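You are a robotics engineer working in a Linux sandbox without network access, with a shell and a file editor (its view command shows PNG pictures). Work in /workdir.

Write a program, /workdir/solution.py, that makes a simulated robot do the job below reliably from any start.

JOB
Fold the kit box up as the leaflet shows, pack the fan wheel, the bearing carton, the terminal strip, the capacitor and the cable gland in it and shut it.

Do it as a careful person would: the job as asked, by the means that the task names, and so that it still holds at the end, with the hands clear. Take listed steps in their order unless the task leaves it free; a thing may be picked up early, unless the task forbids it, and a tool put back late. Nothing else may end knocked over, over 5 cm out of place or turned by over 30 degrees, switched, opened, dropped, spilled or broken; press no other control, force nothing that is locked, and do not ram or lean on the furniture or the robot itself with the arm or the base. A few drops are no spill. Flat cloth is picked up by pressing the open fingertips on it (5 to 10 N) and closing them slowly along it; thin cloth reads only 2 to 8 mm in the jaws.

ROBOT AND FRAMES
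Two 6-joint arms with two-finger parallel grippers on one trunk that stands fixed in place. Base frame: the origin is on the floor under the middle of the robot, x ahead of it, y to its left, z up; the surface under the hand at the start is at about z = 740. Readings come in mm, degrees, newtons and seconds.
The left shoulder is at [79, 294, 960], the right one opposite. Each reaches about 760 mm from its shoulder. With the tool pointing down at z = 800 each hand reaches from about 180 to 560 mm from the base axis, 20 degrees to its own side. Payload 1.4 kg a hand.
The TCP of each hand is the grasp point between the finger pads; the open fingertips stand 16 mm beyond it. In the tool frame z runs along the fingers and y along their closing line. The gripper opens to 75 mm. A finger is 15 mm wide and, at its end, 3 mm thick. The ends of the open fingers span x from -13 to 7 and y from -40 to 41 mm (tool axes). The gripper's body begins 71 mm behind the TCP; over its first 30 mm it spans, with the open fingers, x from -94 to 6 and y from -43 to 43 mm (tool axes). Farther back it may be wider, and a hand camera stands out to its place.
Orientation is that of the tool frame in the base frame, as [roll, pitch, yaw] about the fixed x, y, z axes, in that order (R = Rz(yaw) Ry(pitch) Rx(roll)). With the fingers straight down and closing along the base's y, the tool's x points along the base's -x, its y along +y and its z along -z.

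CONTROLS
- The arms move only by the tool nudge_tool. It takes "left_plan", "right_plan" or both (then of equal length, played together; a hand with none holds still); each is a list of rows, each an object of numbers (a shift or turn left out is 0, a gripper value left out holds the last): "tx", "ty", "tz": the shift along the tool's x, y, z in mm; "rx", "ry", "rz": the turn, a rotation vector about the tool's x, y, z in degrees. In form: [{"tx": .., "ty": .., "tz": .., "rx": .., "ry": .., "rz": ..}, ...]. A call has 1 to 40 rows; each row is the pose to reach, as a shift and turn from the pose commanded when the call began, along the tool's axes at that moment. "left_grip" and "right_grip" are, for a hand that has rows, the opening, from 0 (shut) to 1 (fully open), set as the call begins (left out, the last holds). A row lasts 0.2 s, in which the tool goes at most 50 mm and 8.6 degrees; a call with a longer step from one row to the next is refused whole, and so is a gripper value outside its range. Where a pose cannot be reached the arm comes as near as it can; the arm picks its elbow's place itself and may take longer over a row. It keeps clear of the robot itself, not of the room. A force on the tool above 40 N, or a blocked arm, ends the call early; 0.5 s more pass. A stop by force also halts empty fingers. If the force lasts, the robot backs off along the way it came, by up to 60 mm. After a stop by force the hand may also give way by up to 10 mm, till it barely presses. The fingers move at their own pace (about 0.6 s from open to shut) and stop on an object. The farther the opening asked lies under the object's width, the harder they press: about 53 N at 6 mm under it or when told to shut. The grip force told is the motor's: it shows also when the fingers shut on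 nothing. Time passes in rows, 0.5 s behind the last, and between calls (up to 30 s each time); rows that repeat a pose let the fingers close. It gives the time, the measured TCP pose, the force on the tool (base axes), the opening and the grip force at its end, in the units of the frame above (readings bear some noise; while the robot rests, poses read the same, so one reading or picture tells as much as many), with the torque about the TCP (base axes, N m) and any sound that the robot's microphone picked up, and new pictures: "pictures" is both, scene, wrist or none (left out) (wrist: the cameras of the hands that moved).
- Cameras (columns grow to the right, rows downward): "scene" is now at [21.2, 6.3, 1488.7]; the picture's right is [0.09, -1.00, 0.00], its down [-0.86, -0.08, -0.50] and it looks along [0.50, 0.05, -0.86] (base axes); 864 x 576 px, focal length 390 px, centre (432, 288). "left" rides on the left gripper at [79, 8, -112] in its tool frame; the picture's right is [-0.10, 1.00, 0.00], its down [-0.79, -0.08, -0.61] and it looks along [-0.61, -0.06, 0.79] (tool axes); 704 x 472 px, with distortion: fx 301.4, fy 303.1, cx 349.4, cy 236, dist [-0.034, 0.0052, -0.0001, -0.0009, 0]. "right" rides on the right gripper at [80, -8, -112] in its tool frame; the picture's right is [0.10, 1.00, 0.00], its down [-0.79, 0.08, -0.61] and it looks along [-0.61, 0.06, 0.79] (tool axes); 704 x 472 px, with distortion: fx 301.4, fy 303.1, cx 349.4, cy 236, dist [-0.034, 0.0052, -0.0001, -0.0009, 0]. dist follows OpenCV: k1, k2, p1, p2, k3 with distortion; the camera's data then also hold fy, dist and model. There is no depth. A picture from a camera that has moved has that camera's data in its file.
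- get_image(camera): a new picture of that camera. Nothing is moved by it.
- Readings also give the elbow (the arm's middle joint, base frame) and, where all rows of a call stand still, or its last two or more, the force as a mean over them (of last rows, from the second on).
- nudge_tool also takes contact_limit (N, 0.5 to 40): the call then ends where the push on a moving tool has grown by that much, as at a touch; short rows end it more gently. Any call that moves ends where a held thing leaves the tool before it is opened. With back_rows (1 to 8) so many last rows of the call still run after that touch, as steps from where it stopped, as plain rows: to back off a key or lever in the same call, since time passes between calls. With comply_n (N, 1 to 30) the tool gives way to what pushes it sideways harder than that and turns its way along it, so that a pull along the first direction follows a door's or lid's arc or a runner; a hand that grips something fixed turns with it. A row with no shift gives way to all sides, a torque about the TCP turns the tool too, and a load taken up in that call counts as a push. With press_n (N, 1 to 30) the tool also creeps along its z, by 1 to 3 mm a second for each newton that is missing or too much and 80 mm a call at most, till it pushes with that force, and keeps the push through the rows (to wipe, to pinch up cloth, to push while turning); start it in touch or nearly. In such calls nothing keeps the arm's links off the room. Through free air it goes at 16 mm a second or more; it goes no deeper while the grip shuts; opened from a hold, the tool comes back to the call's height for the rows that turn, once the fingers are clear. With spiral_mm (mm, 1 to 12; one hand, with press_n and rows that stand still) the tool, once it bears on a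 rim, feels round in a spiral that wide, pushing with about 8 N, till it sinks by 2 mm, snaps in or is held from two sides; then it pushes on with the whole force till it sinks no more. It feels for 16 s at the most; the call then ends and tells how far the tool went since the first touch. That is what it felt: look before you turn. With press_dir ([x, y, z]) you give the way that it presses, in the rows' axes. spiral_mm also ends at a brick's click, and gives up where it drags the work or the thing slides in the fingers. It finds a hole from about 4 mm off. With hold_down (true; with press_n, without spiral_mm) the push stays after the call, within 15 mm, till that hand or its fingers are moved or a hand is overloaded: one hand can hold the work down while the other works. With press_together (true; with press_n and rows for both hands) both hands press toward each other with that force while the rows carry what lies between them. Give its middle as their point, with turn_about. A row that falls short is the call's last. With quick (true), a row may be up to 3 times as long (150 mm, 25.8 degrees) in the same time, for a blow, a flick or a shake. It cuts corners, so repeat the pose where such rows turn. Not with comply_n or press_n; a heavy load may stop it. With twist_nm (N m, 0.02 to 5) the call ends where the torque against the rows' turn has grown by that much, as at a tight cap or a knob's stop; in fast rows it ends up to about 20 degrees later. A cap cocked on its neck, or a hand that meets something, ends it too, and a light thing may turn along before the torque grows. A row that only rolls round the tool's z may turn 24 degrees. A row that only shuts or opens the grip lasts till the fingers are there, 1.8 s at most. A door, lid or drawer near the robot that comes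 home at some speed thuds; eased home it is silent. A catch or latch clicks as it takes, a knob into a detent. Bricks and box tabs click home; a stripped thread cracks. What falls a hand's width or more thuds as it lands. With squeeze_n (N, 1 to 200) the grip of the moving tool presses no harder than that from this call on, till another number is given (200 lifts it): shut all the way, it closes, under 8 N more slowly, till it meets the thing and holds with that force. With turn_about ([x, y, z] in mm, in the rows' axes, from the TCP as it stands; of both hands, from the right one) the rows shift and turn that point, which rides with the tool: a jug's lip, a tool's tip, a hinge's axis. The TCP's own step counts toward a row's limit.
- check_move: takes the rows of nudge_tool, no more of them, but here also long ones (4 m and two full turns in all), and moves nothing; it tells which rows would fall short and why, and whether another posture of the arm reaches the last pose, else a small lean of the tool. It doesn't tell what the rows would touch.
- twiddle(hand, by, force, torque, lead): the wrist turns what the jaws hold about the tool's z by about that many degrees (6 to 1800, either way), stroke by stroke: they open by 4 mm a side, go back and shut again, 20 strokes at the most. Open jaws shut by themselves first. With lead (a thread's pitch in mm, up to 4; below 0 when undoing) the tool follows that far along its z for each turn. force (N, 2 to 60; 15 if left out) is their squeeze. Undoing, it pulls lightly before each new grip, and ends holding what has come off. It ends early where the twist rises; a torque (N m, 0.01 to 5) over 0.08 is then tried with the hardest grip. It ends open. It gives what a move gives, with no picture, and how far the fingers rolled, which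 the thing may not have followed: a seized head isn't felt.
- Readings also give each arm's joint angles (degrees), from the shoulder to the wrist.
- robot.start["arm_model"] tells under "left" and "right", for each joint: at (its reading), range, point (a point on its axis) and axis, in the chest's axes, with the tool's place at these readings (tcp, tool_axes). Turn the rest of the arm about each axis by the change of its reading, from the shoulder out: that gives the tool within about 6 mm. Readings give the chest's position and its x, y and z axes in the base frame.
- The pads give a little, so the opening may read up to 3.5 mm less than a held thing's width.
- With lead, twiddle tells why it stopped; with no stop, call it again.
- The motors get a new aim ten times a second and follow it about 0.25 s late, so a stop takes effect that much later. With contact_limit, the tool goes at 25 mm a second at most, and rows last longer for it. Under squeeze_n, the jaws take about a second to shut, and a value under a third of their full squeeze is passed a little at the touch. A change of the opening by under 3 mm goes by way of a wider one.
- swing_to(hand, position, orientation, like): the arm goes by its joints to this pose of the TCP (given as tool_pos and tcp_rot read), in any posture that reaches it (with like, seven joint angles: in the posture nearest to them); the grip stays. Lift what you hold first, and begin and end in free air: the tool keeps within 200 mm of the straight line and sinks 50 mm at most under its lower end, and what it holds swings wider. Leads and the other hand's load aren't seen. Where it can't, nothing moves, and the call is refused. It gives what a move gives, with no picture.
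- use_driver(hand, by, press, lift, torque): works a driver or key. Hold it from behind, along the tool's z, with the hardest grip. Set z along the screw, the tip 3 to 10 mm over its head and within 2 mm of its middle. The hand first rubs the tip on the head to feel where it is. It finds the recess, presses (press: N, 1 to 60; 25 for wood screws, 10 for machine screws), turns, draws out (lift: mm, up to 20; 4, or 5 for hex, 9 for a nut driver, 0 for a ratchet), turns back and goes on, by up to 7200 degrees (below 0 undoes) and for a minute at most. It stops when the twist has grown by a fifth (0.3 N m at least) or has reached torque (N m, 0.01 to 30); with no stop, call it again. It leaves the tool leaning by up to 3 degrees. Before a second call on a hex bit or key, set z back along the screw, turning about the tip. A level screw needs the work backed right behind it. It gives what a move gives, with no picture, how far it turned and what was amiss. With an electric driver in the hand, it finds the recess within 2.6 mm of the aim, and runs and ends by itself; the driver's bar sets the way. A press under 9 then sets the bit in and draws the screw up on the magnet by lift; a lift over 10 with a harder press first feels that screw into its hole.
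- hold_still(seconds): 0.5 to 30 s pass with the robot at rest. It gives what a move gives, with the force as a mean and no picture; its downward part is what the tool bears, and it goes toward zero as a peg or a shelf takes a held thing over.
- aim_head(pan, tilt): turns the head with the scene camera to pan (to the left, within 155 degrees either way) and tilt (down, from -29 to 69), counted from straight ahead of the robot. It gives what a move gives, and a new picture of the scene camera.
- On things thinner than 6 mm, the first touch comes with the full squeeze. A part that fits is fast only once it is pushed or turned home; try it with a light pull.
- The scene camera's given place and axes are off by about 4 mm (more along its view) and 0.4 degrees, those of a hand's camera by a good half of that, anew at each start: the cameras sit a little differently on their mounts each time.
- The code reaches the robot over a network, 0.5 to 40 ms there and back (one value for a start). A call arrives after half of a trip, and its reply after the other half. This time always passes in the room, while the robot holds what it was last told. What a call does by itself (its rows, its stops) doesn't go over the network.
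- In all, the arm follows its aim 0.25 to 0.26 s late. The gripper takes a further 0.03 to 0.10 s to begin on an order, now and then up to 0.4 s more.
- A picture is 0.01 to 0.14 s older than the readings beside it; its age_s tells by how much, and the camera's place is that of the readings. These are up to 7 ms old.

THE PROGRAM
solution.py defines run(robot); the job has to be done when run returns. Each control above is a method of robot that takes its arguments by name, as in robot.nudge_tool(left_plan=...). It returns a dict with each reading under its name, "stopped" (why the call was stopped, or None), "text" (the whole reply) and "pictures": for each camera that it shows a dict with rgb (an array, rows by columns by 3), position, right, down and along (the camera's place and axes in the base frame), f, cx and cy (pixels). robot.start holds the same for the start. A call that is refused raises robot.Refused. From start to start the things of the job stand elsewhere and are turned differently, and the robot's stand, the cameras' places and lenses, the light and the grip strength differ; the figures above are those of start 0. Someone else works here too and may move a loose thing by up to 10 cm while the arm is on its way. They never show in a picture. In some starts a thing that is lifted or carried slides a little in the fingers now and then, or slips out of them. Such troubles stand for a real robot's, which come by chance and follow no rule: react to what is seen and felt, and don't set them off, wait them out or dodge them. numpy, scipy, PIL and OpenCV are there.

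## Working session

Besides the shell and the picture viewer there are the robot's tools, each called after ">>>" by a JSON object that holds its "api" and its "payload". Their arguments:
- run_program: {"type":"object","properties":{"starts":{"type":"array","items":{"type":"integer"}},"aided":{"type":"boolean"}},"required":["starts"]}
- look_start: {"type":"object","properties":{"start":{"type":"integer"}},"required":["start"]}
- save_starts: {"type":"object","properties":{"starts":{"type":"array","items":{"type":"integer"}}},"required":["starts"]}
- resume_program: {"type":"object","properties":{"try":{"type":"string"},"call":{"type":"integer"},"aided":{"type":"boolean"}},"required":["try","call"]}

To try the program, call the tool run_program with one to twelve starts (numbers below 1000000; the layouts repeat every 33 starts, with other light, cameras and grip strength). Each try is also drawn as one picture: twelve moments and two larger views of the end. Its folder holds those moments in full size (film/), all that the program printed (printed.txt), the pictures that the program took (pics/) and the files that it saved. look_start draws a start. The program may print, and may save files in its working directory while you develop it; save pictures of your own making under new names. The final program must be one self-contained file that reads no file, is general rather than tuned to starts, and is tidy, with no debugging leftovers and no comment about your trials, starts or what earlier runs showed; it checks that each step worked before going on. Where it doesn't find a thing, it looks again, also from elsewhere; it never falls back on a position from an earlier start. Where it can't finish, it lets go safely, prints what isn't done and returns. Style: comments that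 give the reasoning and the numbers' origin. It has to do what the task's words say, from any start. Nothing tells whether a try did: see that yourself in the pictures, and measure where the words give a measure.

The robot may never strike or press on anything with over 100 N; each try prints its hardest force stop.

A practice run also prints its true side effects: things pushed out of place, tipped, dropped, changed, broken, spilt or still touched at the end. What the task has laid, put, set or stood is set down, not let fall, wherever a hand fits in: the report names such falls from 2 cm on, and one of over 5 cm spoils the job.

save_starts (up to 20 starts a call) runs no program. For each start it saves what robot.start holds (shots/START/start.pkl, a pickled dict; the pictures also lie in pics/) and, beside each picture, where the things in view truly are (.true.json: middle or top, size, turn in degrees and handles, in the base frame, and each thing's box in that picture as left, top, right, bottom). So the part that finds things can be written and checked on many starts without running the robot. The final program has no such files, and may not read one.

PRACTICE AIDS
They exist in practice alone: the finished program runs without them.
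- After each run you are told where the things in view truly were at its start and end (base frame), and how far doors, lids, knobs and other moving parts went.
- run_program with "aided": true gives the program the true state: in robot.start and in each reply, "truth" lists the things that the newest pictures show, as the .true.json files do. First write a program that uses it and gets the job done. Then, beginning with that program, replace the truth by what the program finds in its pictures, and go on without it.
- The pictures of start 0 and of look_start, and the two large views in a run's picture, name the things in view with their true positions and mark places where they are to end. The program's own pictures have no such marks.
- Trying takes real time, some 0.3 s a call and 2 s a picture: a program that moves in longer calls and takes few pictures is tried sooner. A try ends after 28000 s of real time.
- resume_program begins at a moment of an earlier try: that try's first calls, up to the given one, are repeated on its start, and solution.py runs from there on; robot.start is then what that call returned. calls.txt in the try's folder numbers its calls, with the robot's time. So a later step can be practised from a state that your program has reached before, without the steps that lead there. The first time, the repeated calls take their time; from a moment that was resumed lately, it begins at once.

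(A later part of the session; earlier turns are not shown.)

>>> {"api": "run_program", "payload": {"starts": [27,28,29,30,31,32,0,22,23,24,25,15], "aided": true}}

```text
start 27: the program ran to its end; ended at 927 s after 516 calls; force stops 0; side effects: none; picture: runs/091_start27/film.png
truly, at the start (base frame, mm): kit box middle [392.0, -26.0, 741.0], turned -115.0 degrees; fan wheel middle [271.0, -344.0, 749.0], turned 172.0 degrees; kit box inside top [393.0, -27.0, 743.0], turned -115.0 degrees; bearing carton middle [297.0, 205.0, 748.0], turned 85.0 degrees; terminal strip middle [352.0, 290.0, 751.0], turned 153.0 degrees; capacitor middle [514.0, 213.0, 749.0], turned -144.0 degrees; cable gland middle [403.0, -315.0, 751.0], turned 123.0 degrees; kit box right side middle [334.0, -148.0, 741.0], turned to 0.0 degrees (shut 90.0, open 0.0); kit box right back ear middle [415.0, -185.0, 741.0], turned to 0.0 degrees (shut 90.0, open 0.0); kit box right front ear middle [252.0, -108.0, 741.0], turned to -0.0 degrees (shut 90.0, open 0.0); kit box right lid wing middle [498.0, -213.0, 741.0], turned to 0.0 degrees (shut 90.0, open 0.0); kit box left front ear middle [366.0, 134.0, 741.0], turned to -0.0 degrees (shut 90.0, open 0.0); kit box back wall middle [472.0, -64.0, 741.0], turned to -0.0 degrees (shut 90.0, open 0.0); kit box inner wall middle [265.0, 34.0, 741.0], turned to -0.0 degrees (shut 90.0, open 0.0); kit box wall top middle [288.0, 23.0, 741.0], turned to -0.0 degrees (shut 90.0, open 0.0); kit box front wall middle [311.0, 12.0, 741.0], turned to -0.0 degrees (shut 90.0, open 0.0)
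truly, at the end (base frame, mm): kit box middle [373.0, 11.0, 741.0], turned 180.0 degrees; fan wheel middle [308.0, 9.0, 752.0], turned -128.0 degrees; kit box inside top [373.0, 9.0, 743.0], turned 180.0 degrees; bearing carton middle [372.0, 26.0, 751.0], turned -91.0 degrees; terminal strip middle [429.0, 32.0, 754.0], turned -1.0 degrees; capacitor middle [427.0, -18.0, 752.0], turned 0.0 degrees; cable gland middle [362.0, -26.0, 754.0], turned 82.0 degrees; kit box lid flap middle [373.0, -71.0, 908.0], turned to 64.0 degrees (shut 90.0, open 0.0); kit box lid middle [372.0, -86.0, 838.0], turned to 38.4 degrees (shut 90.0, open 0.0); kit box right lid wing middle [264.0, -68.0, 841.0], turned to 86.0 degrees (shut 90.0, open 0.0)
truly, parts that move: kit box right side turns from 90 (shut) to 0 (open) degrees: 0 at the start, 0 to 146.6 on the way, 89.3 at the end; kit box right back ear turns from 90 (shut) to 0 (open) degrees: 0 at the start, -27.9 to 154.2 on the way, 89.4 at the end; kit box right front ear turns from 90 (shut) to 0 (open) degrees: -0 at the start, -27.9 to 144.7 on the way, 89.6 at the end; kit box right lid wing turns from 90 (shut) to 0 (open) degrees: 0 at the start, 0 to 145.2 on the way, 86 at the end; kit box left front ear turns from 90 (shut) to 0 (open) degrees: -0 at the start, -27.9 to 147.1 on the way, 89.6 at the end; kit box back wall turns from 90 (shut) to 0 (open) degrees: -0 at the start, -0.6 to 90.6 on the way, 55.3 at the end; kit box inner wall turns from 90 (shut) to 0 (open) degrees: -0 at the start, -0 to 111.7 on the way, 101.5 at the end; kit box wall top turns from 90 (shut) to 0 (open) degrees: -0 at the start, -0 to 97.5 on the way, 77.4 at the end
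setting the cable gland aside: the cable gland is not in the fingers; looking again
shutting the lid: the flap has landed on the front wall; looking again
shutting the lid: the flap has landed on the front wall; looking again
shutting the lid: the flap has landed on the front wall; looking again
shutting the lid: the flap has landed on the front wall; looking again
FAILED shut the lid @415 call 516 Trouble('shutting the lid did not work')
end (374,11,-90) fw=90 wt=80 iw=99 bw=53 l=34 f=93 ls=89 lfe=90 lbe=90 lw=111 rs=89 rfe=90 rbe=86 rw=83

start 28: the program ran to its end; ended at 958 s after 546 calls; force stops 0; side effects: none; picture: runs/091_start28/film.png
truly, at the start (base frame, mm): kit box middle [442.0, 11.0, 741.0], turned -45.0 degrees; fan wheel middle [422.0, -229.0, 749.0], turned -82.0 degrees; kit box inside top [443.0, 12.0, 743.0], turned -45.0 degrees; bearing carton middle [539.0, 335.0, 748.0], turned 174.0 degrees; terminal strip middle [453.0, 417.0, 751.0], turned -113.0 degrees; capacitor middle [372.0, 269.0, 749.0], turned -15.0 degrees; cable gland middle [285.0, -214.0, 751.0], turned 85.0 degrees; kit box inner wall middle [342.0, -88.0, 741.0], turned to -0.0 degrees (shut 90.0, open 0.0); kit box left front ear middle [282.0, 41.0, 741.0], turned to -0.0 degrees (shut 90.0, open 0.0); kit box wall top middle [360.0, -70.0, 741.0], turned to -0.0 degrees (shut 90.0, open 0.0); kit box front wall middle [378.0, -52.0, 741.0], turned to -0.0 degrees (shut 90.0, open 0.0); kit box left side middle [347.0, 106.0, 741.0], turned to 0.0 degrees (shut 90.0, open 0.0); kit box right front ear middle [471.0, -149.0, 741.0], turned to -0.0 degrees (shut 90.0, open 0.0); kit box left back ear middle [410.0, 168.0, 741.0], turned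 to 0.0 degrees (shut 90.0, open 0.0); kit box back wall middle [505.0, 74.0, 741.0], turned to -0.0 degrees (shut 90.0, open 0.0); kit box right side middle [536.0, -84.0, 741.0], turned to 0.0 degrees (shut 90.0, open 0.0)
truly, at the end (base frame, mm): kit box middle [369.0, 38.0, 741.0], turned 179.0 degrees; fan wheel middle [304.0, 39.0, 752.0], turned -59.0 degrees; kit box inside top [369.0, 36.0, 743.0], turned 179.0 degrees; bearing carton middle [364.0, 52.0, 751.0], turned -92.0 degrees; terminal strip middle [419.0, 57.0, 754.0], turned -1.0 degrees; capacitor middle [411.0, 4.0, 752.0], turned 179.0 degrees; cable gland middle [359.0, 1.0, 754.0], turned 44.0 degrees; kit box wall top middle [370.0, 101.0, 787.0], turned to 79.0 degrees (shut 90.0, open 0.0); kit box front wall middle [370.0, 104.0, 764.0], turned to 89.5 degrees (shut 90.0, open 0.0); kit box lid flap middle [367.0, -42.0, 908.0], turned to 63.1 degrees (shut 90.0, open 0.0); kit box lid middle [366.0, -58.0, 838.0], turned to 39.0 degrees (shut 90.0, open 0.0); kit box inner wall middle [370.0, 97.0, 766.0], turned to 99.9 degrees (shut 90.0, open 0.0)
truly, parts that move: kit box inner wall turns from 90 (shut) to 0 (open) degrees: -0 at the start, -0 to 111.4 on the way, 99.9 at the end; kit box left front ear turns from 90 (shut) to 0 (open) degrees: -0 at the start, -31.5 to 145.2 on the way, 89.6 at the end; kit box wall top turns from 90 (shut) to 0 (open) degrees: -0 at the start, -0 to 98.2 on the way, 79 at the end; kit box front wall turns from 90 (shut) to 0 (open) degrees: -0 at the start, -0 to 92 on the way, 89.5 at the end; kit box left side turns from 90 (shut) to 0 (open) degrees: 0 at the start, 0 to 147.5 on the way, 89.3 at the end; kit box right front ear turns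 from 90 (shut) to 0 (open) degrees: -0 at the start, -26 to 146.1 on the way, 89.6 at the end; kit box left back ear turns from 90 (shut) to 0 (open) degrees: 0 at the start, -31.4 to 152.8 on the way, 89.2 at the end; kit box back wall turns from 90 (shut) to 0 (open) degrees: -0 at the start, -0.6 to 90.6 on the way, 54.4 at the end
bending the front wall: stopped in row 9 (right hand): the held thing left the tool; the commanded pose is now the measured one; looking again
packing the bearing carton: stopped in row 16 (left hand): the held thing left the tool; the commanded pose is now the measured one; looking again
packing the terminal strip: stopped in row 17 (left hand): the held thing left the tool; the commanded pose is now the measured one; looking again
shutting the lid: the flap has landed on the front wall; looking again
shutting the lid: the flap has landed on the front wall; looking again
shutting the lid: the flap has landed on the front wall; looking again
shutting the lid: the flap has landed on the front wall; looking again
FAILED shut the lid @454 call 546 Trouble('shutting the lid did not work')
end (372,34,-91) fw=90 wt=80 iw=99 bw=53 l=36 f=60 ls=89 lfe=90 lbe=79 lw=62 rs=89 rfe=90 rbe=86 rw=81

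start 29: the program ran to its end; ended at 905 s after 489 calls; force stops 0; side effects: none; picture: runs/091_start29/film.png
truly, at the start (base frame, mm): kit box middle [472.0, 4.0, 741.0], turned -67.0 degrees; fan wheel middle [605.0, -213.0, 749.0], turned -41.0 degrees; kit box inside top [473.0, 5.0, 743.0], turned -67.0 degrees; bearing carton middle [563.0, 271.0, 748.0], turned -74.0 degrees; terminal strip middle [450.0, 233.0, 751.0], turned 74.0 degrees; capacitor middle [635.0, 277.0, 749.0], turned -20.0 degrees; cable gland middle [582.0, -288.0, 751.0], turned -49.0 degrees; kit box right front ear middle [439.0, -155.0, 741.0], turned to -0.0 degrees (shut 90.0, open 0.0)
truly, at the end (base frame, mm): kit box middle [367.0, 19.0, 741.0], turned 172.0 degrees; fan wheel middle [306.0, 23.0, 752.0], turned -32.0 degrees; kit box inside top [367.0, 18.0, 743.0], turned 172.0 degrees; bearing carton middle [369.0, 35.0, 751.0], turned 82.0 degrees; terminal strip middle [423.0, 31.0, 754.0], turned 173.0 degrees; capacitor middle [411.0, -19.0, 752.0], turned 172.0 degrees; cable gland middle [353.0, -16.0, 754.0], turned -59.0 degrees; kit box right front ear middle [293.0, 93.0, 764.0], turned to 89.6 degrees (shut 90.0, open 0.0); kit box lid flap middle [357.0, -61.0, 912.0], turned to 43.6 degrees (shut 90.0, open 0.0); kit box lid middle [355.0, -75.0, 838.0], turned to 40.4 degrees (shut 90.0, open 0.0); kit box wall top middle [376.0, 82.0, 787.0], turned to 79.4 degrees (shut 90.0, open 0.0); kit box front wall middle [376.0, 86.0, 764.0], turned to 89.5 degrees (shut 90.0, open 0.0)
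truly, parts that move: kit box right front ear turns from 90 (shut) to 0 (open) degrees: -0 at the start, -28.9 to 144.2 on the way, 89.6 at the end; kit box left side turns from 90 (shut) to 0 (open) degrees: 0 at the start, 0 to 147 on the way, 88.8 at the end; kit box left back ear turns from 90 (shut) to 0 (open) degrees: 0 at the start, -29.4 to 153 on the way, 89.3 at the end; kit box left front ear turns from 90 (shut) to 0 (open) degrees: -0 at the start, -29.5 to 145.6 on the way, 89.6 at the end; kit box left lid wing turns from 90 (shut) to 0 (open) degrees: 0 at the start, 0 to 143.4 on the way, 84.6 at the end; kit box front wall turns from 90 (shut) to 0 (open) degrees: -0 at the start, -7.4 to 91.8 on the way, 89.5 at the end; kit box wall top turns from 90 (shut) to 0 (open) degrees: -0 at the start, -0 to 98 on the way, 79.4 at the end; kit box inner wall turns from 90 (shut) to 0 (open) degrees: -0 at the start, -0 to 110.6 on the way, 99.5 at the end
setting the capacitor aside: the capacitor is not in the fingers; looking again
shutting the lid: the flap has landed on the front wall; looking again
shutting the lid: the lid does not come down; looking again
shutting the lid: the lid does not come down; looking again
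shutting the lid: the lid does not come down; looking again
FAILED shut the lid @416 call 489 Trouble('the box is not to be seen')
end (367,-11,-96) fw=90 wt=80 iw=99 bw=81 l=15 f=74 ls=89 lfe=90 lbe=89 lw=98 rs=89 rfe=90 rbe=82 rw=74

start 30: the program ran to its end; ended at 922 s after 525 calls; force stops 0; side effects: none; picture: runs/091_start30/film.png
truly, at the start (base frame, mm): kit box middle [371.0, -79.0, 741.0], turned -110.0 degrees; fan wheel middle [304.0, -433.0, 749.0], turned -48.0 degrees; kit box inside top [372.0, -79.0, 743.0], turned -110.0 degrees; bearing carton middle [260.0, 172.0, 748.0], turned -159.0 degrees; terminal strip middle [465.0, 122.0, 751.0], turned 121.0 degrees; capacitor middle [388.0, 302.0, 749.0], turned -40.0 degrees; cable gland middle [403.0, -380.0, 751.0], turned -74.0 degrees; kit box left front ear middle [330.0, 78.0, 741.0], turned to -0.0 degrees (shut 90.0, open 0.0); kit box left side middle [416.0, 47.0, 741.0], turned to 0.0 degrees (shut 90.0, open 0.0); kit box wall top middle [262.0, -40.0, 741.0], turned to -0.0 degrees (shut 90.0, open 0.0); kit box front wall middle [287.0, -49.0, 741.0], turned to -0.0 degrees (shut 90.0, open 0.0); kit box inner wall middle [239.0, -31.0, 741.0], turned to -0.0 degrees (shut 90.0, open 0.0); kit box right side middle [325.0, -205.0, 741.0], turned to 0.0 degrees (shut 90.0, open 0.0); kit box right front ear middle [239.0, -174.0, 741.0], turned to -0.0 degrees (shut 90.0, open 0.0); kit box left back ear middle [500.0, 17.0, 741.0], turned to 0.0 degrees (shut 90.0, open 0.0); kit box right back ear middle [409.0, -235.0, 741.0], turned to 0.0 degrees (shut 90.0, open 0.0)
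truly, at the end (base frame, mm): kit box middle [371.0, 11.0, 741.0], turned 178.0 degrees; fan wheel middle [308.0, 16.0, 752.0], turned -20.0 degrees; kit box inside top [371.0, 10.0, 743.0], turned 178.0 degrees; bearing carton middle [368.0, 29.0, 751.0], turned 88.0 degrees; terminal strip middle [426.0, 30.0, 754.0], turned -3.0 degrees; capacitor middle [417.0, -18.0, 752.0], turned 178.0 degrees; cable gland middle [358.0, -21.0, 754.0], turned -78.0 degrees; kit box lid flap middle [368.0, -76.0, 909.0], turned to 59.6 degrees (shut 90.0, open 0.0); kit box lid middle [368.0, -87.0, 838.0], turned to 36.6 degrees (shut 90.0, open 0.0); kit box right lid wing middle [260.0, -67.0, 841.0], turned to 86.3 degrees (shut 90.0, open 0.0); kit box wall top middle [373.0, 75.0, 787.0], turned to 78.1 degrees (shut 90.0, open 0.0); kit box right front ear middle [290.0, 78.0, 764.0], turned to 89.6 degrees (shut 90.0, open 0.0)
truly, parts that move: kit box left front ear turns from 90 (shut) to 0 (open) degrees: -0 at the start, -27.9 to 144.6 on the way, 89.6 at the end; kit box left side turns from 90 (shut) to 0 (open) degrees: 0 at the start, 0 to 146.5 on the way, 88.7 at the end; kit box wall top turns from 90 (shut) to 0 (open) degrees: -0 at the start, -0 to 97.9 on the way, 78.1 at the end; kit box front wall turns from 90 (shut) to 0 (open) degrees: -0 at the start, -0.1 to 92.6 on the way, 89.5 at the end; kit box inner wall turns from 90 (shut) to 0 (open) degrees: -0 at the start, -0 to 110.6 on the way, 100.8 at the end; kit box right side turns from 90 (shut) to 0 (open) degrees: 0 at the start, 0 to 142.9 on the way, 89.4 at the end; kit box right front ear turns from 90 (shut) to 0 (open) degrees: -0 at the start, -19 to 142.7 on the way, 89.6 at the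 end; kit box left back ear turns from 90 (shut) to 0 (open) degrees: 0 at the start, -27.9 to 155.5 on the way, 90.5 at the end
packing the bearing carton: stopped in row 9 (left hand): the held thing left the tool; the commanded pose is now the measured one; looking again
shutting the lid: the flap has landed on the front wall; looking again
shutting the lid: the flap has landed on the front wall; looking again
shutting the lid: the flap has landed on the front wall; looking again
shutting the lid: the flap has landed on the front wall; looking again
FAILED shut the lid @423 call 525 Trouble('shutting the lid did not work')
end (372,21,-92) fw=90 wt=80 iw=99 bw=52 l=34 f=58 ls=89 lfe=90 lbe=86 lw=86 rs=89 rfe=90 rbe=88 rw=83

start 31: the program ran to its end; ended at 877 s after 487 calls; force stops 1, the hardest at 40 N; side effects: none; picture: runs/091_start31/film.png
truly, at the start (base frame, mm): kit box middle [321.0, -114.0, 741.0], turned -81.0 degrees; fan wheel middle [505.0, -285.0, 749.0], turned -178.0 degrees; kit box inside top [322.0, -114.0, 743.0], turned -81.0 degrees; bearing carton middle [355.0, 100.0, 748.0], turned -102.0 degrees; terminal strip middle [338.0, 278.0, 751.0], turned 125.0 degrees; capacitor middle [195.0, 96.0, 749.0], turned -115.0 degrees; cable gland middle [374.0, -393.0, 751.0], turned 42.0 degrees; kit box right side middle [343.0, -246.0, 741.0], turned to 0.0 degrees (shut 90.0, open 0.0); kit box left side middle [299.0, 18.0, 741.0], turned to 0.0 degrees (shut 90.0, open 0.0); kit box left front ear middle [208.0, 3.0, 741.0], turned to -0.0 degrees (shut 90.0, open 0.0); kit box right back ear middle [430.0, -232.0, 741.0], turned to 0.0 degrees (shut 90.0, open 0.0); kit box right front ear middle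 [252.0, -261.0, 741.0], turned to -0.0 degrees (shut 90.0, open 0.0); kit box left back ear middle [386.0, 33.0, 741.0], turned to 0.0 degrees (shut 90.0, open 0.0); kit box right lid wing middle [515.0, -207.0, 741.0], turned to 0.0 degrees (shut 90.0, open 0.0); kit box back wall middle [409.0, -99.0, 741.0], turned to -0.0 degrees (shut 90.0, open 0.0); kit box front wall middle [233.0, -129.0, 741.0], turned to -0.0 degrees (shut 90.0, open 0.0)
truly, at the end (base frame, mm): kit box middle [375.0, 16.0, 741.0], turned -180.0 degrees; fan wheel middle [315.0, 13.0, 752.0], turned -153.0 degrees; kit box inside top [375.0, 14.0, 743.0], turned -180.0 degrees; bearing carton middle [372.0, 31.0, 751.0], turned -179.0 degrees; cable gland middle [366.0, -21.0, 754.0], turned 73.0 degrees; kit box wall top middle [375.0, 79.0, 787.0], turned to 78.0 degrees (shut 90.0, open 0.0)
truly, parts that move: kit box right side turns from 90 (shut) to 0 (open) degrees: 0 at the start, 0 to 148.1 on the way, 89.8 at the end; kit box left side turns from 90 (shut) to 0 (open) degrees: 0 at the start, -0.1 to 145.8 on the way, 89.8 at the end; kit box left front ear turns from 90 (shut) to 0 (open) degrees: -0 at the start, -27.1 to 145.9 on the way, 89.6 at the end; kit box right back ear turns from 90 (shut) to 0 (open) degrees: 0 at the start, -34.3 to 152.7 on the way, 89.4 at the end; kit box right front ear turns from 90 (shut) to 0 (open) degrees: -0 at the start, -34.4 to 145.1 on the way, 89.6 at the end; kit box left back ear turns from 90 (shut) to 0 (open) degrees: 0 at the start, -27.1 to 152.5 on the way, 89.5 at the end; kit box right lid wing turns from 90 (shut) to 0 (open) degrees: 0 at the start, 0 to 146.5 on the way, 87.6 at the end; kit box back wall turns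 from 90 (shut) to 0 (open) degrees: -0 at the start, -0.7 to 90.6 on the way, 87.4 at the end
folding the right side: stopped (right hand): the force on the tool passed its limit at 40 N (the readings are from after the stop); the commanded pose is now the measured one; looking again
shutting the lid: the flap has landed on the front wall; looking again
end (372,19,-90) fw=90 wt=80 iw=99 bw=84 l=105 f=84 ls=89 lfe=90 lbe=80 lw=88 rs=89 rfe=90 rbe=80 rw=88

start 32: the program ran to its end; ended at 878 s after 488 calls; force stops 0; side effects: none; picture: runs/091_start32/film.png
truly, at the start (base frame, mm): kit box middle [448.0, -5.0, 741.0], turned -86.0 degrees; fan wheel middle [335.0, -360.0, 749.0], turned 58.0 degrees; kit box inside top [450.0, -4.0, 743.0], turned -86.0 degrees; bearing carton middle [487.0, 252.0, 748.0], turned 120.0 degrees; terminal strip middle [349.0, 205.0, 751.0], turned 168.0 degrees; capacitor middle [563.0, 269.0, 749.0], turned -128.0 degrees; cable gland middle [417.0, -332.0, 751.0], turned 133.0 degrees; kit box right front ear middle [365.0, -144.0, 741.0], turned to -0.0 degrees (shut 90.0, open 0.0); kit box left front ear middle [348.0, 124.0, 741.0], turned to -0.0 degrees (shut 90.0, open 0.0); kit box left side middle [440.0, 129.0, 741.0], turned to 0.0 degrees (shut 90.0, open 0.0); kit box inner wall middle [308.0, -13.0, 741.0], turned to -0.0 degrees (shut 90.0, open 0.0); kit box wall top middle [333.0, -12.0, 741.0], turned to -0.0 degrees (shut 90.0, open 0.0); kit box front wall middle [359.0, -10.0, 741.0], turned to -0.0 degrees (shut 90.0, open 0.0); kit box right side middle [456.0, -138.0, 741.0], turned to 0.0 degrees (shut 90.0, open 0.0); kit box left back ear middle [528.0, 135.0,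 741.0], turned to 0.0 degrees (shut 90.0, open 0.0); kit box right back ear middle [545.0, -133.0, 741.0], turned to 0.0 degrees (shut 90.0, open 0.0)
truly, at the end (base frame, mm): kit box middle [383.0, 102.0, 741.0], turned 174.0 degrees; fan wheel middle [318.0, 113.0, 752.0], turned 51.0 degrees; kit box inside top [382.0, 100.0, 743.0], turned 174.0 degrees; bearing carton middle [382.0, 119.0, 751.0], turned -94.0 degrees; terminal strip middle [438.0, 120.0, 754.0], turned -6.0 degrees; capacitor middle [433.0, 69.0, 752.0], turned -6.0 degrees; cable gland middle [368.0, 70.0, 754.0], turned 127.0 degrees; kit box right front ear middle [306.0, 173.0, 764.0], turned to 89.6 degrees (shut 90.0, open 0.0); kit box wall top middle [389.0, 165.0, 787.0], turned to 79.4 degrees (shut 90.0, open 0.0); kit box front wall middle [389.0, 168.0, 764.0], turned to 89.5 degrees (shut 90.0, open 0.0); kit box inner wall middle [389.0, 161.0, 766.0], turned to 99.5 degrees (shut 90.0, open 0.0); kit box left front ear middle [472.0, 156.0, 765.0], turned to 89.6 degrees (shut 90.0, open 0.0); kit box right side middle [271.0, 113.0, 764.0], turned to 89.2 degrees (shut 90.0, open 0.0)
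truly, parts that move: kit box right front ear turns from 90 (shut) to 0 (open) degrees: -0 at the start, -22.4 to 142.3 on the way, 89.6 at the end; kit box left front ear turns from 90 (shut) to 0 (open) degrees: -0 at the start, -29.3 to 145.6 on the way, 89.6 at the end; kit box left side turns from 90 (shut) to 0 (open) degrees: 0 at the start, 0 to 147 on the way, 88.8 at the end; kit box inner wall turns from 90 (shut) to 0 (open) degrees: -0 at the start, -0 to 110.9 on the way, 99.5 at the end; kit box wall top turns from 90 (shut) to 0 (open) degrees: -0 at the start, -0 to 98.2 on the way, 79.4 at the end; kit box front wall turns from 90 (shut) to 0 (open) degrees: -0 at the start, -0.1 to 92.5 on the way, 89.5 at the end; kit box right side turns from 90 (shut) to 0 (open) degrees: 0 at the start, 0 to 144.1 on the way, 89.2 at the end; kit box left back ear turns from 90 (shut) to 0 (open) degrees: 0 at the start, -29.3 to 152.9 on the way, 88.9 at the end
shutting the lid: the flap has landed on the front wall; looking again
shutting the lid: the flap has landed on the front wall; looking again
shutting the lid: the flap has landed on the front wall; looking again
shutting the lid: the flap has landed on the front wall; looking again
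FAILED shut the lid @398 call 488 Trouble('shutting the lid did not work')
end (378,105,-96) fw=90 wt=80 iw=99 bw=43 l=26 f=55 ls=89 lfe=90 lbe=85 lw=99 rs=89 rfe=90 rbe=85 rw=83

start 0: the program ran to its end; ended at 992 s after 540 calls; force stops 0; side effects: none; picture: runs/091_start0/film.png
truly, at the start (base frame, mm): kit box middle [486.0, -15.0, 741.0], turned 85.0 degrees; fan wheel middle [401.0, -261.0, 749.0], turned -123.0 degrees; kit box inside top [484.0, -15.0, 743.0], turned 85.0 degrees; bearing carton middle [472.0, 406.0, 748.0], turned 70.0 degrees; terminal strip middle [313.0, 348.0, 751.0], turned -77.0 degrees; capacitor middle [537.0, 262.0, 749.0], turned 109.0 degrees; cable gland middle [499.0, -220.0, 751.0], turned 36.0 degrees; kit box right lid wing middle [321.0, 123.0, 741.0], turned to 0.0 degrees (shut 90.0, open 0.0); kit box right back ear middle [409.0, 126.0, 741.0], turned to 0.0 degrees (shut 90.0, open 0.0); kit box left lid wing middle [301.0, -123.0, 741.0], turned to 0.0 degrees (shut 90.0, open 0.0); kit box lid flap middle [234.0, 6.0, 741.0], turned to -0.0 degrees (shut 90.0, open 0.0); kit box lid middle [313.0, 0.0, 741.0], turned to -0.0 degrees (shut 90.0, open 0.0); kit box right side middle [497.0, 119.0, 741.0], turned to 0.0 degrees (shut 90.0, open 0.0); kit box left back ear middle [387.0, -141.0, 741.0], turned to 0.0 degrees (shut 90.0, open 0.0); kit box back wall middle [397.0, -7.0, 741.0], turned to -0.0 degrees (shut 90.0, open 0.0); kit box left side middle [475.0, -148.0, 741.0], turned to 0.0 degrees (shut 90.0, open 0.0)
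truly, at the end (base frame, mm): kit box middle [367.0, 31.0, 741.0], turned 179.0 degrees; fan wheel middle [302.0, 27.0, 752.0], turned -134.0 degrees; kit box inside top [367.0, 29.0, 743.0], turned 179.0 degrees; bearing carton middle [364.0, 47.0, 751.0], turned -91.0 degrees; terminal strip middle [423.0, 51.0, 754.0], turned -3.0 degrees; capacitor middle [422.0, 2.0, 752.0], turned -1.0 degrees; cable gland middle [355.0, -9.0, 754.0], turned 20.0 degrees; kit box lid flap middle [365.0, -52.0, 908.0], turned to 62.6 degrees (shut 90.0, open 0.0); kit box wall top middle [368.0, 94.0, 787.0], turned to 79.1 degrees (shut 90.0, open 0.0); kit box lid middle [365.0, -66.0, 838.0], turned to 37.8 degrees (shut 90.0, open 0.0); kit box right front ear middle [285.0, 96.0, 764.0], turned to 89.6 degrees (shut 90.0, open 0.0); kit box front wall middle [368.0, 97.0, 764.0], turned to 89.5 degrees (shut 90.0, open 0.0); kit box inner wall middle [368.0, 90.0, 766.0], turned to 99.9 degrees (shut 90.0, open 0.0)
truly, parts that move: kit box right lid wing turns from 90 (shut) to 0 (open) degrees: 0 at the start, 0 to 145.2 on the way, 86 at the end; kit box right back ear turns from 90 (shut) to 0 (open) degrees: 0 at the start, -28.6 to 150.4 on the way, 87.8 at the end; kit box left lid wing turns from 90 (shut) to 0 (open) degrees: 0 at the start, 0 to 144.7 on the way, 85.7 at the end; kit box lid flap turns from 90 (shut) to 0 (open) degrees: -0 at the start, -16.4 to 136.3 on the way, 62.6 at the end; kit box lid turns from 90 (shut) to 0 (open) degrees: -0 at the start, -0.1 to 67.4 on the way, 37.8 at the end; kit box right side turns from 90 (shut) to 0 (open) degrees: 0 at the start, 0 to 146.8 on the way, 89.5 at the end; kit box left back ear turns from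 90 (shut) to 0 (open) degrees: 0 at the start, -21.3 to 155.3 on the way, 90.6 at the end; kit box back wall turns from 90 (shut) to 0 (open) degrees: -0 at the start, -0.7 to 90.6 on the way, 50.9 at the end
moving the box: left hand out of reach, approached as far as the arm can; looking again
packing the capacitor: the capacitor is not in the fingers; looking again
shutting the lid: the flap has landed on the front wall; looking again
shutting the lid: the flap has landed on the front wall; looking again
shutting the lid: the flap has landed on the front wall; looking again
FAILED shut the lid @458 call 540 Trouble('the box is not to be seen')
end (373,-15,-90) fw=90 wt=80 iw=99 bw=48 l=35 f=61 ls=89 lfe=90 lbe=87 lw=100 rs=89 rfe=90 rbe=85 rw=85

start 22: the program ran to its end; ended at 1107 s after 620 calls; force stops 1, the hardest at 40 N; side effects: none; picture: runs/091_start22/film.png
truly, at the start (base frame, mm): kit box middle [357.0, -150.0, 741.0], turned -100.0 degrees; fan wheel middle [432.0, -461.0, 749.0], turned -139.0 degrees; kit box inside top [359.0, -150.0, 743.0], turned -100.0 degrees; bearing carton middle [468.0, 291.0, 748.0], turned -92.0 degrees; terminal strip middle [496.0, 214.0, 751.0], turned -76.0 degrees; capacitor middle [239.0, 185.0, 749.0], turned -16.0 degrees; cable gland middle [335.0, -437.0, 751.0], turned -87.0 degrees; kit box right side middle [333.0, -282.0, 741.0], turned to 0.0 degrees (shut 90.0, open 0.0); kit box right back ear middle [421.0, -298.0, 741.0], turned to 0.0 degrees (shut 90.0, open 0.0); kit box right lid wing middle [508.0, -303.0, 741.0], turned to 0.0 degrees (shut 90.0, open 0.0); kit box right front ear middle [243.0, -266.0, 741.0], turned to -0.0 degrees (shut 90.0, open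 0.0); kit box back wall middle [445.0, -166.0, 741.0], turned to -0.0 degrees (shut 90.0, open 0.0); kit box lid middle [528.0, -181.0, 741.0], turned to -0.0 degrees (shut 90.0, open 0.0); kit box front wall middle [269.0, -134.0, 741.0], turned to -0.0 degrees (shut 90.0, open 0.0); kit box wall top middle [244.0, -130.0, 741.0], turned to -0.0 degrees (shut 90.0, open 0.0); kit box inner wall middle [219.0, -125.0, 741.0], turned to -0.0 degrees (shut 90.0, open 0.0)
truly, at the end (base frame, mm): kit box middle [387.0, 13.0, 741.0], turned 177.0 degrees; fan wheel middle [319.0, 13.0, 752.0], turned -111.0 degrees; kit box inside top [387.0, 11.0, 743.0], turned 177.0 degrees; bearing carton middle [385.0, 27.0, 751.0], turned 87.0 degrees; terminal strip middle [441.0, 29.0, 754.0], turned 177.0 degrees; capacitor middle [433.0, -21.0, 752.0], turned 177.0 degrees; cable gland middle [371.0, -26.0, 754.0], turned -60.0 degrees; kit box lid flap middle [382.0, -75.0, 909.0], turned to 57.6 degrees (shut 90.0, open 0.0); kit box lid middle [381.0, -86.0, 837.0], turned to 37.4 degrees (shut 90.0, open 0.0); kit box right lid wing middle [274.0, -64.0, 841.0], turned to 86.0 degrees (shut 90.0, open 0.0)
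truly, parts that move: kit box right side turns from 90 (shut) to 0 (open) degrees: 0 at the start, 0 to 144.2 on the way, 89.4 at the end; kit box right back ear turns from 90 (shut) to 0 (open) degrees: 0 at the start, -22.7 to 151.7 on the way, 88.6 at the end; kit box right lid wing turns from 90 (shut) to 0 (open) degrees: 0 at the start, 0 to 145.1 on the way, 86 at the end; kit box right front ear turns from 90 (shut) to 0 (open) degrees: -0 at the start, -22.7 to 144.5 on the way, 89.6 at the end; kit box back wall turns from 90 (shut) to 0 (open) degrees: -0 at the start, -0.6 to 90.6 on the way, 49.5 at the end; kit box lid turns from 90 (shut) to 0 (open) degrees: -0 at the start, -1.4 to 69.5 on the way, 37.4 at the end; kit box front wall turns from 90 (shut) to 0 (open) degrees: -0 at the start, -0 to 93.3 on the way, 89.5 at the end; kit box wall top turns from 90 (shut) to 0 (open) degrees: -0 at the start, -0.6 to 97.9 on the way, 78 at the end
moving the box: stopped in row 8 (left hand): the force on the tool passed its limit at 40 N (the readings are from after the stop); the commanded pose is now the measured one; looking again
moving the box: left hand out of reach, approached as far as the arm can; looking again
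shutting the lid: the flap has landed on the front wall; looking again
shutting the lid: the flap has landed on the front wall; looking again
shutting the lid: the flap has landed on the front wall; looking again
shutting the lid: the flap has landed on the front wall; looking again
FAILED shut the lid @518 call 620 Trouble('shutting the lid did not work')
end (373,18,-93) fw=90 wt=80 iw=99 bw=65 l=16 f=60 ls=89 lfe=90 lbe=121 lw=88 rs=89 rfe=90 rbe=87 rw=84

start 23: the program ran to its end; ended at 990 s after 559 calls; force stops 0; side effects: none; picture: runs/091_start23/film.png
truly, at the start (base frame, mm): kit box middle [440.0, -118.0, 741.0], turned -111.0 degrees; fan wheel middle [702.0, -385.0, 749.0], turned -123.0 degrees; kit box inside top [441.0, -118.0, 743.0], turned -111.0 degrees; bearing carton middle [393.0, 163.0, 748.0], turned 145.0 degrees; terminal strip middle [484.0, 90.0, 751.0], turned 81.0 degrees; capacitor middle [533.0, 191.0, 749.0], turned 174.0 degrees; cable gland middle [404.0, -322.0, 751.0], turned 166.0 degrees; kit box right front ear middle [305.0, -209.0, 741.0], turned to -0.0 degrees (shut 90.0, open 0.0); kit box wall top middle [332.0, -76.0, 741.0], turned to -0.0 degrees (shut 90.0, open 0.0); kit box inner wall middle [309.0, -67.0, 741.0], turned to -0.0 degrees (shut 90.0, open 0.0); kit box front wall middle [356.0, -85.0, 741.0], turned to -0.0 degrees (shut 90.0, open 0.0); kit box right side middle [391.0, -243.0, 741.0], turned to 0.0 degrees (shut 90.0, open 0.0); kit box left front ear middle [403.0, 41.0, 741.0], turned to -0.0 degrees (shut 90.0, open 0.0); kit box right back ear middle [474.0, -275.0, 741.0], turned to 0.0 degrees (shut 90.0, open 0.0); kit box back wall middle [523.0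, -150.0, 741.0], turned to -0.0 degrees (shut 90.0, open 0.0); kit box left side middle [488.0, 7.0, 741.0], turned to 0.0 degrees (shut 90.0, open 0.0)
truly, at the end (base frame, mm): kit box middle [383.0, 104.0, 741.0], turned 179.0 degrees; fan wheel middle [319.0, 106.0, 752.0], turned -132.0 degrees; kit box inside top [383.0, 102.0, 743.0], turned 179.0 degrees; bearing carton middle [377.0, 120.0, 751.0], turned -91.0 degrees; terminal strip middle [439.0, 125.0, 754.0], turned 0.0 degrees; capacitor middle [429.0, 74.0, 752.0], turned 0.0 degrees; cable gland middle [370.0, 65.0, 754.0], turned 160.0 degrees; kit box wall top middle [384.0, 167.0, 787.0], turned to 79.1 degrees (shut 90.0, open 0.0); kit box front wall middle [384.0, 171.0, 764.0], turned to 89.5 degrees (shut 90.0, open 0.0); kit box inner wall middle [384.0, 163.0, 766.0], turned to 99.8 degrees (shut 90.0, open 0.0); kit box left front ear middle [467.0, 166.0, 765.0], turned to 89.6 degrees (shut 90.0, open 0.0); kit box right side middle [271.0, 105.0, 764.0], turned to 89.6 degrees (shut 90.0, open 0.0)
truly, parts that move: kit box right front ear turns from 90 (shut) to 0 (open) degrees: -0 at the start, -28 to 145.8 on the way, 89.6 at the end; kit box wall top turns from 90 (shut) to 0 (open) degrees: -0 at the start, -0 to 97.5 on the way, 79.1 at the end; kit box inner wall turns from 90 (shut) to 0 (open) degrees: -0 at the start, -0 to 106.2 on the way, 99.8 at the end; kit box front wall turns from 90 (shut) to 0 (open) degrees: -0 at the start, -0.2 to 91.2 on the way, 89.5 at the end; kit box right side turns from 90 (shut) to 0 (open) degrees: 0 at the start, 0 to 146.7 on the way, 89.6 at the end; kit box left front ear turns from 90 (shut) to 0 (open) degrees: -0 at the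 start, -27.6 to 141.6 on the way, 89.6 at the end; kit box right back ear turns from 90 (shut) to 0 (open) degrees: 0 at the start, -28 to 150.5 on the way, 87.2 at the end; kit box back wall turns from 90 (shut) to 0 (open) degrees: -0 at the start, -0.7 to 90.6 on the way, 40.7 at the end
raising the lid: the right hand cannot reach; looking again
packing the bearing carton: stopped in row 17 (left hand): the held thing left the tool; the commanded pose is now the measured one; looking again
packing the terminal strip: the terminal strip is not in the fingers; looking again
shutting the lid: the flap has landed on the front wall; looking again
shutting the lid: the flap has landed on the front wall; looking again
shutting the lid: the flap has landed on the front wall; looking again
shutting the lid: the flap has landed on the front wall; looking again
FAILED shut the lid @468 call 559 Trouble('shutting the lid did not work')
end (375,105,-91) fw=90 wt=80 iw=99 bw=41 l=30 f=55 ls=89 lfe=90 lbe=85 lw=87 rs=89 rfe=90 rbe=84 rw=85

start 24: the program ran to its end; ended at 926 s after 521 calls; force stops 0; side effects: none; picture: runs/091_start24/film.png
truly, at the start (base frame, mm): kit box middle [432.0, -49.0, 741.0], turned -102.0 degrees; fan wheel middle [413.0, -278.0, 749.0], turned 116.0 degrees; kit box inside top [434.0, -49.0, 743.0], turned -102.0 degrees; bearing carton middle [393.0, 166.0, 748.0], turned -161.0 degrees; terminal strip middle [513.0, 188.0, 751.0], turned -127.0 degrees; capacitor middle [420.0, 260.0, 749.0], turned -102.0 degrees; cable gland middle [552.0, -279.0, 751.0], turned 13.0 degrees; kit box left front ear middle [371.0, 101.0, 741.0], turned to -0.0 degrees (shut 90.0, open 0.0); kit box left side middle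 [460.0, 82.0, 741.0], turned to 0.0 degrees (shut 90.0, open 0.0); kit box wall top middle [319.0, -25.0, 741.0], turned to -0.0 degrees (shut 90.0, open 0.0); kit box inner wall middle [295.0, -19.0, 741.0], turned to -0.0 degrees (shut 90.0, open 0.0); kit box front wall middle [345.0, -30.0, 741.0], turned to -0.0 degrees (shut 90.0, open 0.0); kit box left back ear middle [547.0, 63.0, 741.0], turned to 0.0 degrees (shut 90.0, open 0.0); kit box back wall middle [519.0, -68.0, 741.0], turned to -0.0 degrees (shut 90.0, open 0.0); kit box left lid wing middle [630.0, 35.0, 741.0], turned to 0.0 degrees (shut 90.0, open 0.0); kit box right front ear middle [314.0, -161.0, 741.0], turned to -0.0 degrees (shut 90.0, open 0.0)
truly, at the end (base frame, mm): kit box middle [371.0, 24.0, 741.0], turned -179.0 degrees; fan wheel middle [307.0, 20.0, 752.0], turned 109.0 degrees; kit box inside top [371.0, 23.0, 743.0], turned -179.0 degrees; bearing carton middle [364.0, 39.0, 751.0], turned 1.0 degrees; terminal strip middle [426.0, 36.0, 754.0], turned -3.0 degrees; capacitor middle [416.0, -19.0, 752.0], turned 2.0 degrees; cable gland middle [363.0, -24.0, 754.0], turned -72.0 degrees; kit box lid flap middle [372.0, -59.0, 907.0], turned to 65.5 degrees (shut 90.0, open 0.0); kit box lid middle [373.0, -73.0, 838.0], turned to 37.6 degrees (shut 90.0, open 0.0); kit box wall top middle [369.0, 88.0, 787.0], turned to 77.1 degrees (shut 90.0, open 0.0); kit box right lid wing middle [264.0, -59.0, 841.0], turned to 87.0 degrees (shut 90.0, open 0.0); kit box front wall middle [369.0, 91.0, 764.0], turned to 89.5 degrees (shut 90.0, open 0.0); kit box right front ear middle [286.0, 86.0, 764.0], turned to 89.6 degrees (shut 90.0, open 0.0)
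truly, parts that move: kit box left front ear turns from 90 (shut) to 0 (open) degrees: -0 at the start, -27.9 to 143.7 on the way, 89.6 at the end; kit box left side turns from 90 (shut) to 0 (open) degrees: 0 at the start, 0 to 146.6 on the way, 89.3 at the end; kit box wall top turns from 90 (shut) to 0 (open) degrees: -0 at the start, -0 to 97.4 on the way, 77.1 at the end; kit box inner wall turns from 90 (shut) to 0 (open) degrees: -0 at the start, -0 to 111.1 on the way, 101.8 at the end; kit box front wall turns from 90 (shut) to 0 (open) degrees: -0 at the start, -0.1 to 91.2 on the way, 89.5 at the end; kit box left back ear turns from 90 (shut) to 0 (open) degrees: 0 at the start, -27.9 to 151.2 on the way, 88.3 at the end; kit box back wall turns from 90 (shut) to 0 (open) degrees: -0 at the start, -0.7 to 90.6 on the way, 52.9 at the end; kit box left lid wing turns from 90 (shut) to 0 (open) degrees: 0 at the start, 0 to 145.1 on the way, 85.9 at the end
shutting the lid: the flap has landed on the front wall; looking again
shutting the lid: the flap has landed on the front wall; looking again
shutting the lid: the flap has landed on the front wall; looking again
shutting the lid: the flap has landed on the front wall; looking again
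FAILED shut the lid @420 call 521 Trouble('shutting the lid did not work')
end (369,28,-89) fw=90 wt=80 iw=99 bw=49 l=39 f=80 ls=89 lfe=90 lbe=94 lw=105 rs=89 rfe=90 rbe=87 rw=83

start 25: the program ran to its end; ended at 956 s after 535 calls; force stops 0; side effects: none; picture: runs/091_start25/film.png
truly, at the start (base frame, mm): kit box middle [362.0, -146.0, 741.0], turned -108.0 degrees; fan wheel middle [384.0, -498.0, 749.0], turned -6.0 degrees; kit box inside top [364.0, -146.0, 743.0], turned -108.0 degrees; bearing carton middle [383.0, 243.0, 748.0], turned -66.0 degrees; terminal strip middle [423.0, 46.0, 751.0], turned -92.0 degrees; capacitor middle [278.0, 97.0, 749.0], turned -98.0 degrees; cable gland middle [290.0, -385.0, 751.0], turned -75.0 degrees; kit box left front ear middle [316.0, 10.0, 741.0], turned to -0.0 degrees (shut 90.0, open 0.0); kit box inner wall middle [228.0, -103.0, 741.0], turned to -0.0 degrees (shut 90.0, open 0.0); kit box wall top middle [252.0, -111.0, 741.0], turned to -0.0 degrees (shut 90.0, open 0.0); kit box front wall middle [277.0, -119.0, 741.0], turned to -0.0 degrees (shut 90.0, open 0.0); kit box left side middle [403.0, -18.0, 741.0], turned to 0.0 degrees (shut 90.0, open 0.0); kit box right side middle [321.0, -274.0, 741.0], turned to 0.0 degrees (shut 90.0, open 0.0); kit box right back ear middle [405.0, -301.0, 741.0], turned to 0.0 degrees (shut 90.0, open 0.0); kit box left back ear middle [487.0, -46.0, 741.0], turned to 0.0 degrees (shut 90.0, open 0.0); kit box right front ear middle [234.0, -245.0, 741.0], turned to -0.0 degrees (shut 90.0, open 0.0)
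truly, at the end (base frame, mm): kit box middle [377.0, 37.0, 741.0], turned 179.0 degrees; fan wheel middle [313.0, 34.0, 752.0], turned 24.0 degrees; kit box inside top [377.0, 35.0, 743.0], turned 179.0 degrees; bearing carton middle [372.0, 50.0, 751.0], turned 90.0 degrees; terminal strip middle [433.0, 57.0, 754.0], turned 178.0 degrees; capacitor middle [421.0, 5.0, 752.0], turned 177.0 degrees; cable gland middle [364.0, -2.0, 754.0], turned -47.0 degrees; kit box lid flap middle [375.0, -47.0, 908.0], turned to 63.6 degrees (shut 90.0, open 0.0); kit box wall top middle [379.0, 100.0, 787.0], turned to 79.1 degrees (shut 90.0, open 0.0); kit box lid middle [375.0, -61.0, 838.0], turned to 37.2 degrees (shut 90.0, open 0.0); kit box front wall middle [379.0, 104.0, 764.0], turned to 89.5 degrees (shut 90.0, open 0.0)
truly, parts that move: kit box left front ear turns from 90 (shut) to 0 (open) degrees: -0 at the start, -28 to 143.8 on the way, 89.6 at the end; kit box inner wall turns from 90 (shut) to 0 (open) degrees: -0 at the start, -0 to 110.9 on the way, 99.8 at the end; kit box wall top turns from 90 (shut) to 0 (open) degrees: -0 at the start, -0 to 97.6 on the way, 79.1 at the end; kit box front wall turns from 90 (shut) to 0 (open) degrees: -0 at the start, -0.1 to 91.2 on the way, 89.5 at the end; kit box left side turns from 90 (shut) to 0 (open) degrees: 0 at the start, 0 to 146.7 on the way, 89.3 at the end; kit box right side turns from 90 (shut) to 0 (open) degrees: 0 at the start, 0 to 146.6 on the way, 89.5 at the end; kit box right back ear turns from 90 (shut) to 0 (open) degrees: 0 at the start, -27.9 to 154.3 on the way, 90 at the end; kit box left back ear turns from 90 (shut) to 0 (open) degrees: 0 at the start, -28 to 151.7 on the way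, 88.6 at the end
packing the terminal strip: stopped in row 18 (left hand): the held thing left the tool; the commanded pose is now the measured one; looking again
shutting the lid: the flap has landed on the front wall; looking again
shutting the lid: the flap has landed on the front wall; looking again
shutting the lid: the flap has landed on the front wall; looking again
shutting the lid: the flap has landed on the front wall; looking again
FAILED shut the lid @423 call 535 Trouble('shutting the lid did not work')
end (371,31,-92) fw=90 wt=80 iw=99 bw=55 l=31 f=62 ls=89 lfe=90 lbe=88 lw=104 rs=89 rfe=90 rbe=90 rw=87

start 15: the program ran to its end; ended at 986 s after 562 calls; force stops 0; side effects: none; picture: runs/091_start15/film.png
truly, at the start (base frame, mm): kit box middle [354.0, -167.0, 741.0], turned -101.0 degrees; fan wheel middle [346.0, -423.0, 749.0], turned -148.0 degrees; kit box inside top [356.0, -167.0, 743.0], turned -101.0 degrees; bearing carton middle [448.0, 35.0, 748.0], turned 170.0 degrees; terminal strip middle [335.0, 59.0, 751.0], turned 21.0 degrees; capacitor middle [405.0, 177.0, 749.0], turned 54.0 degrees; cable gland middle [234.0, -422.0, 751.0], turned 73.0 degrees; kit box right side middle [329.0, -299.0, 741.0], turned to 0.0 degrees (shut 90.0, open 0.0); kit box right back ear middle [416.0, -315.0, 741.0], turned to 0.0 degrees (shut 90.0, open 0.0); kit box right front ear middle [239.0, -282.0, 741.0], turned to -0.0 degrees (shut 90.0, open 0.0); kit box back wall middle [442.0, -183.0, 741.0], turned to -0.0 degrees (shut 90.0, open 0.0); kit box right lid wing middle [504.0, -321.0, 741.0], turned to 0.0 degrees (shut 90.0, open 0.0); kit box front wall middle [266.0, -150.0, 741.0], turned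 to -0.0 degrees (shut 90.0, open 0.0); kit box wall top middle [241.0, -146.0, 741.0], turned to -0.0 degrees (shut 90.0, open 0.0); kit box inner wall middle [216.0, -141.0, 741.0], turned to -0.0 degrees (shut 90.0, open 0.0); kit box lid middle [524.0, -199.0, 741.0], turned to -0.0 degrees (shut 90.0, open 0.0)
truly, at the end (base frame, mm): kit box middle [378.0, 30.0, 741.0], turned 179.0 degrees; fan wheel middle [312.0, 31.0, 752.0], turned -119.0 degrees; kit box inside top [378.0, 29.0, 743.0], turned 179.0 degrees; bearing carton middle [370.0, 47.0, 751.0], turned 90.0 degrees; terminal strip middle [431.0, 48.0, 754.0], turned 178.0 degrees; capacitor middle [421.0, -3.0, 752.0], turned 179.0 degrees; cable gland middle [369.0, -11.0, 754.0], turned 104.0 degrees; kit box lid flap middle [377.0, -54.0, 908.0], turned to 62.8 degrees (shut 90.0, open 0.0); kit box lid middle [376.0, -68.0, 838.0], turned to 36.9 degrees (shut 90.0, open 0.0); kit box wall top middle [379.0, 94.0, 787.0], turned to 76.9 degrees (shut 90.0, open 0.0); kit box front wall middle [379.0, 97.0, 764.0], turned to 89.5 degrees (shut 90.0, open 0.0); kit box right lid wing middle [268.0, -49.0, 841.0], turned to 85.8 degrees (shut 90.0, open 0.0)
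truly, parts that move: kit box right side turns from 90 (shut) to 0 (open) degrees: 0 at the start, 0 to 144.5 on the way, 89.5 at the end; kit box right back ear turns from 90 (shut) to 0 (open) degrees: 0 at the start, -23.4 to 154.2 on the way, 89.9 at the end; kit box right front ear turns from 90 (shut) to 0 (open) degrees: -0 at the start, -23.4 to 144.6 on the way, 89.6 at the end; kit box back wall turns from 90 (shut) to 0 (open) degrees: -0 at the start, -0.6 to 90.6 on the way, 52 at the end; kit box right lid wing turns from 90 (shut) to 0 (open) degrees: 0 at the start, 0 to 144.9 on the way, 85.8 at the end; kit box front wall turns from 90 (shut) to 0 (open) degrees: -0 at the start, -0 to 92.8 on the way, 89.5 at the end; kit box wall top turns from 90 (shut) to 0 (open) degrees: -0 at the start, -0 to 97.3 on the way, 76.9 at the end; kit box inner wall turns from 90 (shut) to 0 (open) degrees: -0 at the start, -0 to 111.8 on the way, 102 at the end
packing the terminal strip: stopped in row 16 (left hand): the held thing left the tool; the commanded pose is now the measured one; looking again
shutting the lid: the flap has landed on the front wall; looking again
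shutting the lid: the flap has landed on the front wall; looking again
shutting the lid: the flap has landed on the front wall; looking again
shutting the lid: the flap has landed on the front wall; looking again
FAILED shut the lid @451 call 562 Trouble('shutting the lid did not work')
end (372,28,-91) fw=90 wt=80 iw=99 bw=52 l=35 f=61 ls=89 lfe=90 lbe=86 lw=83 rs=89 rfe=90 rbe=87 rw=84
```

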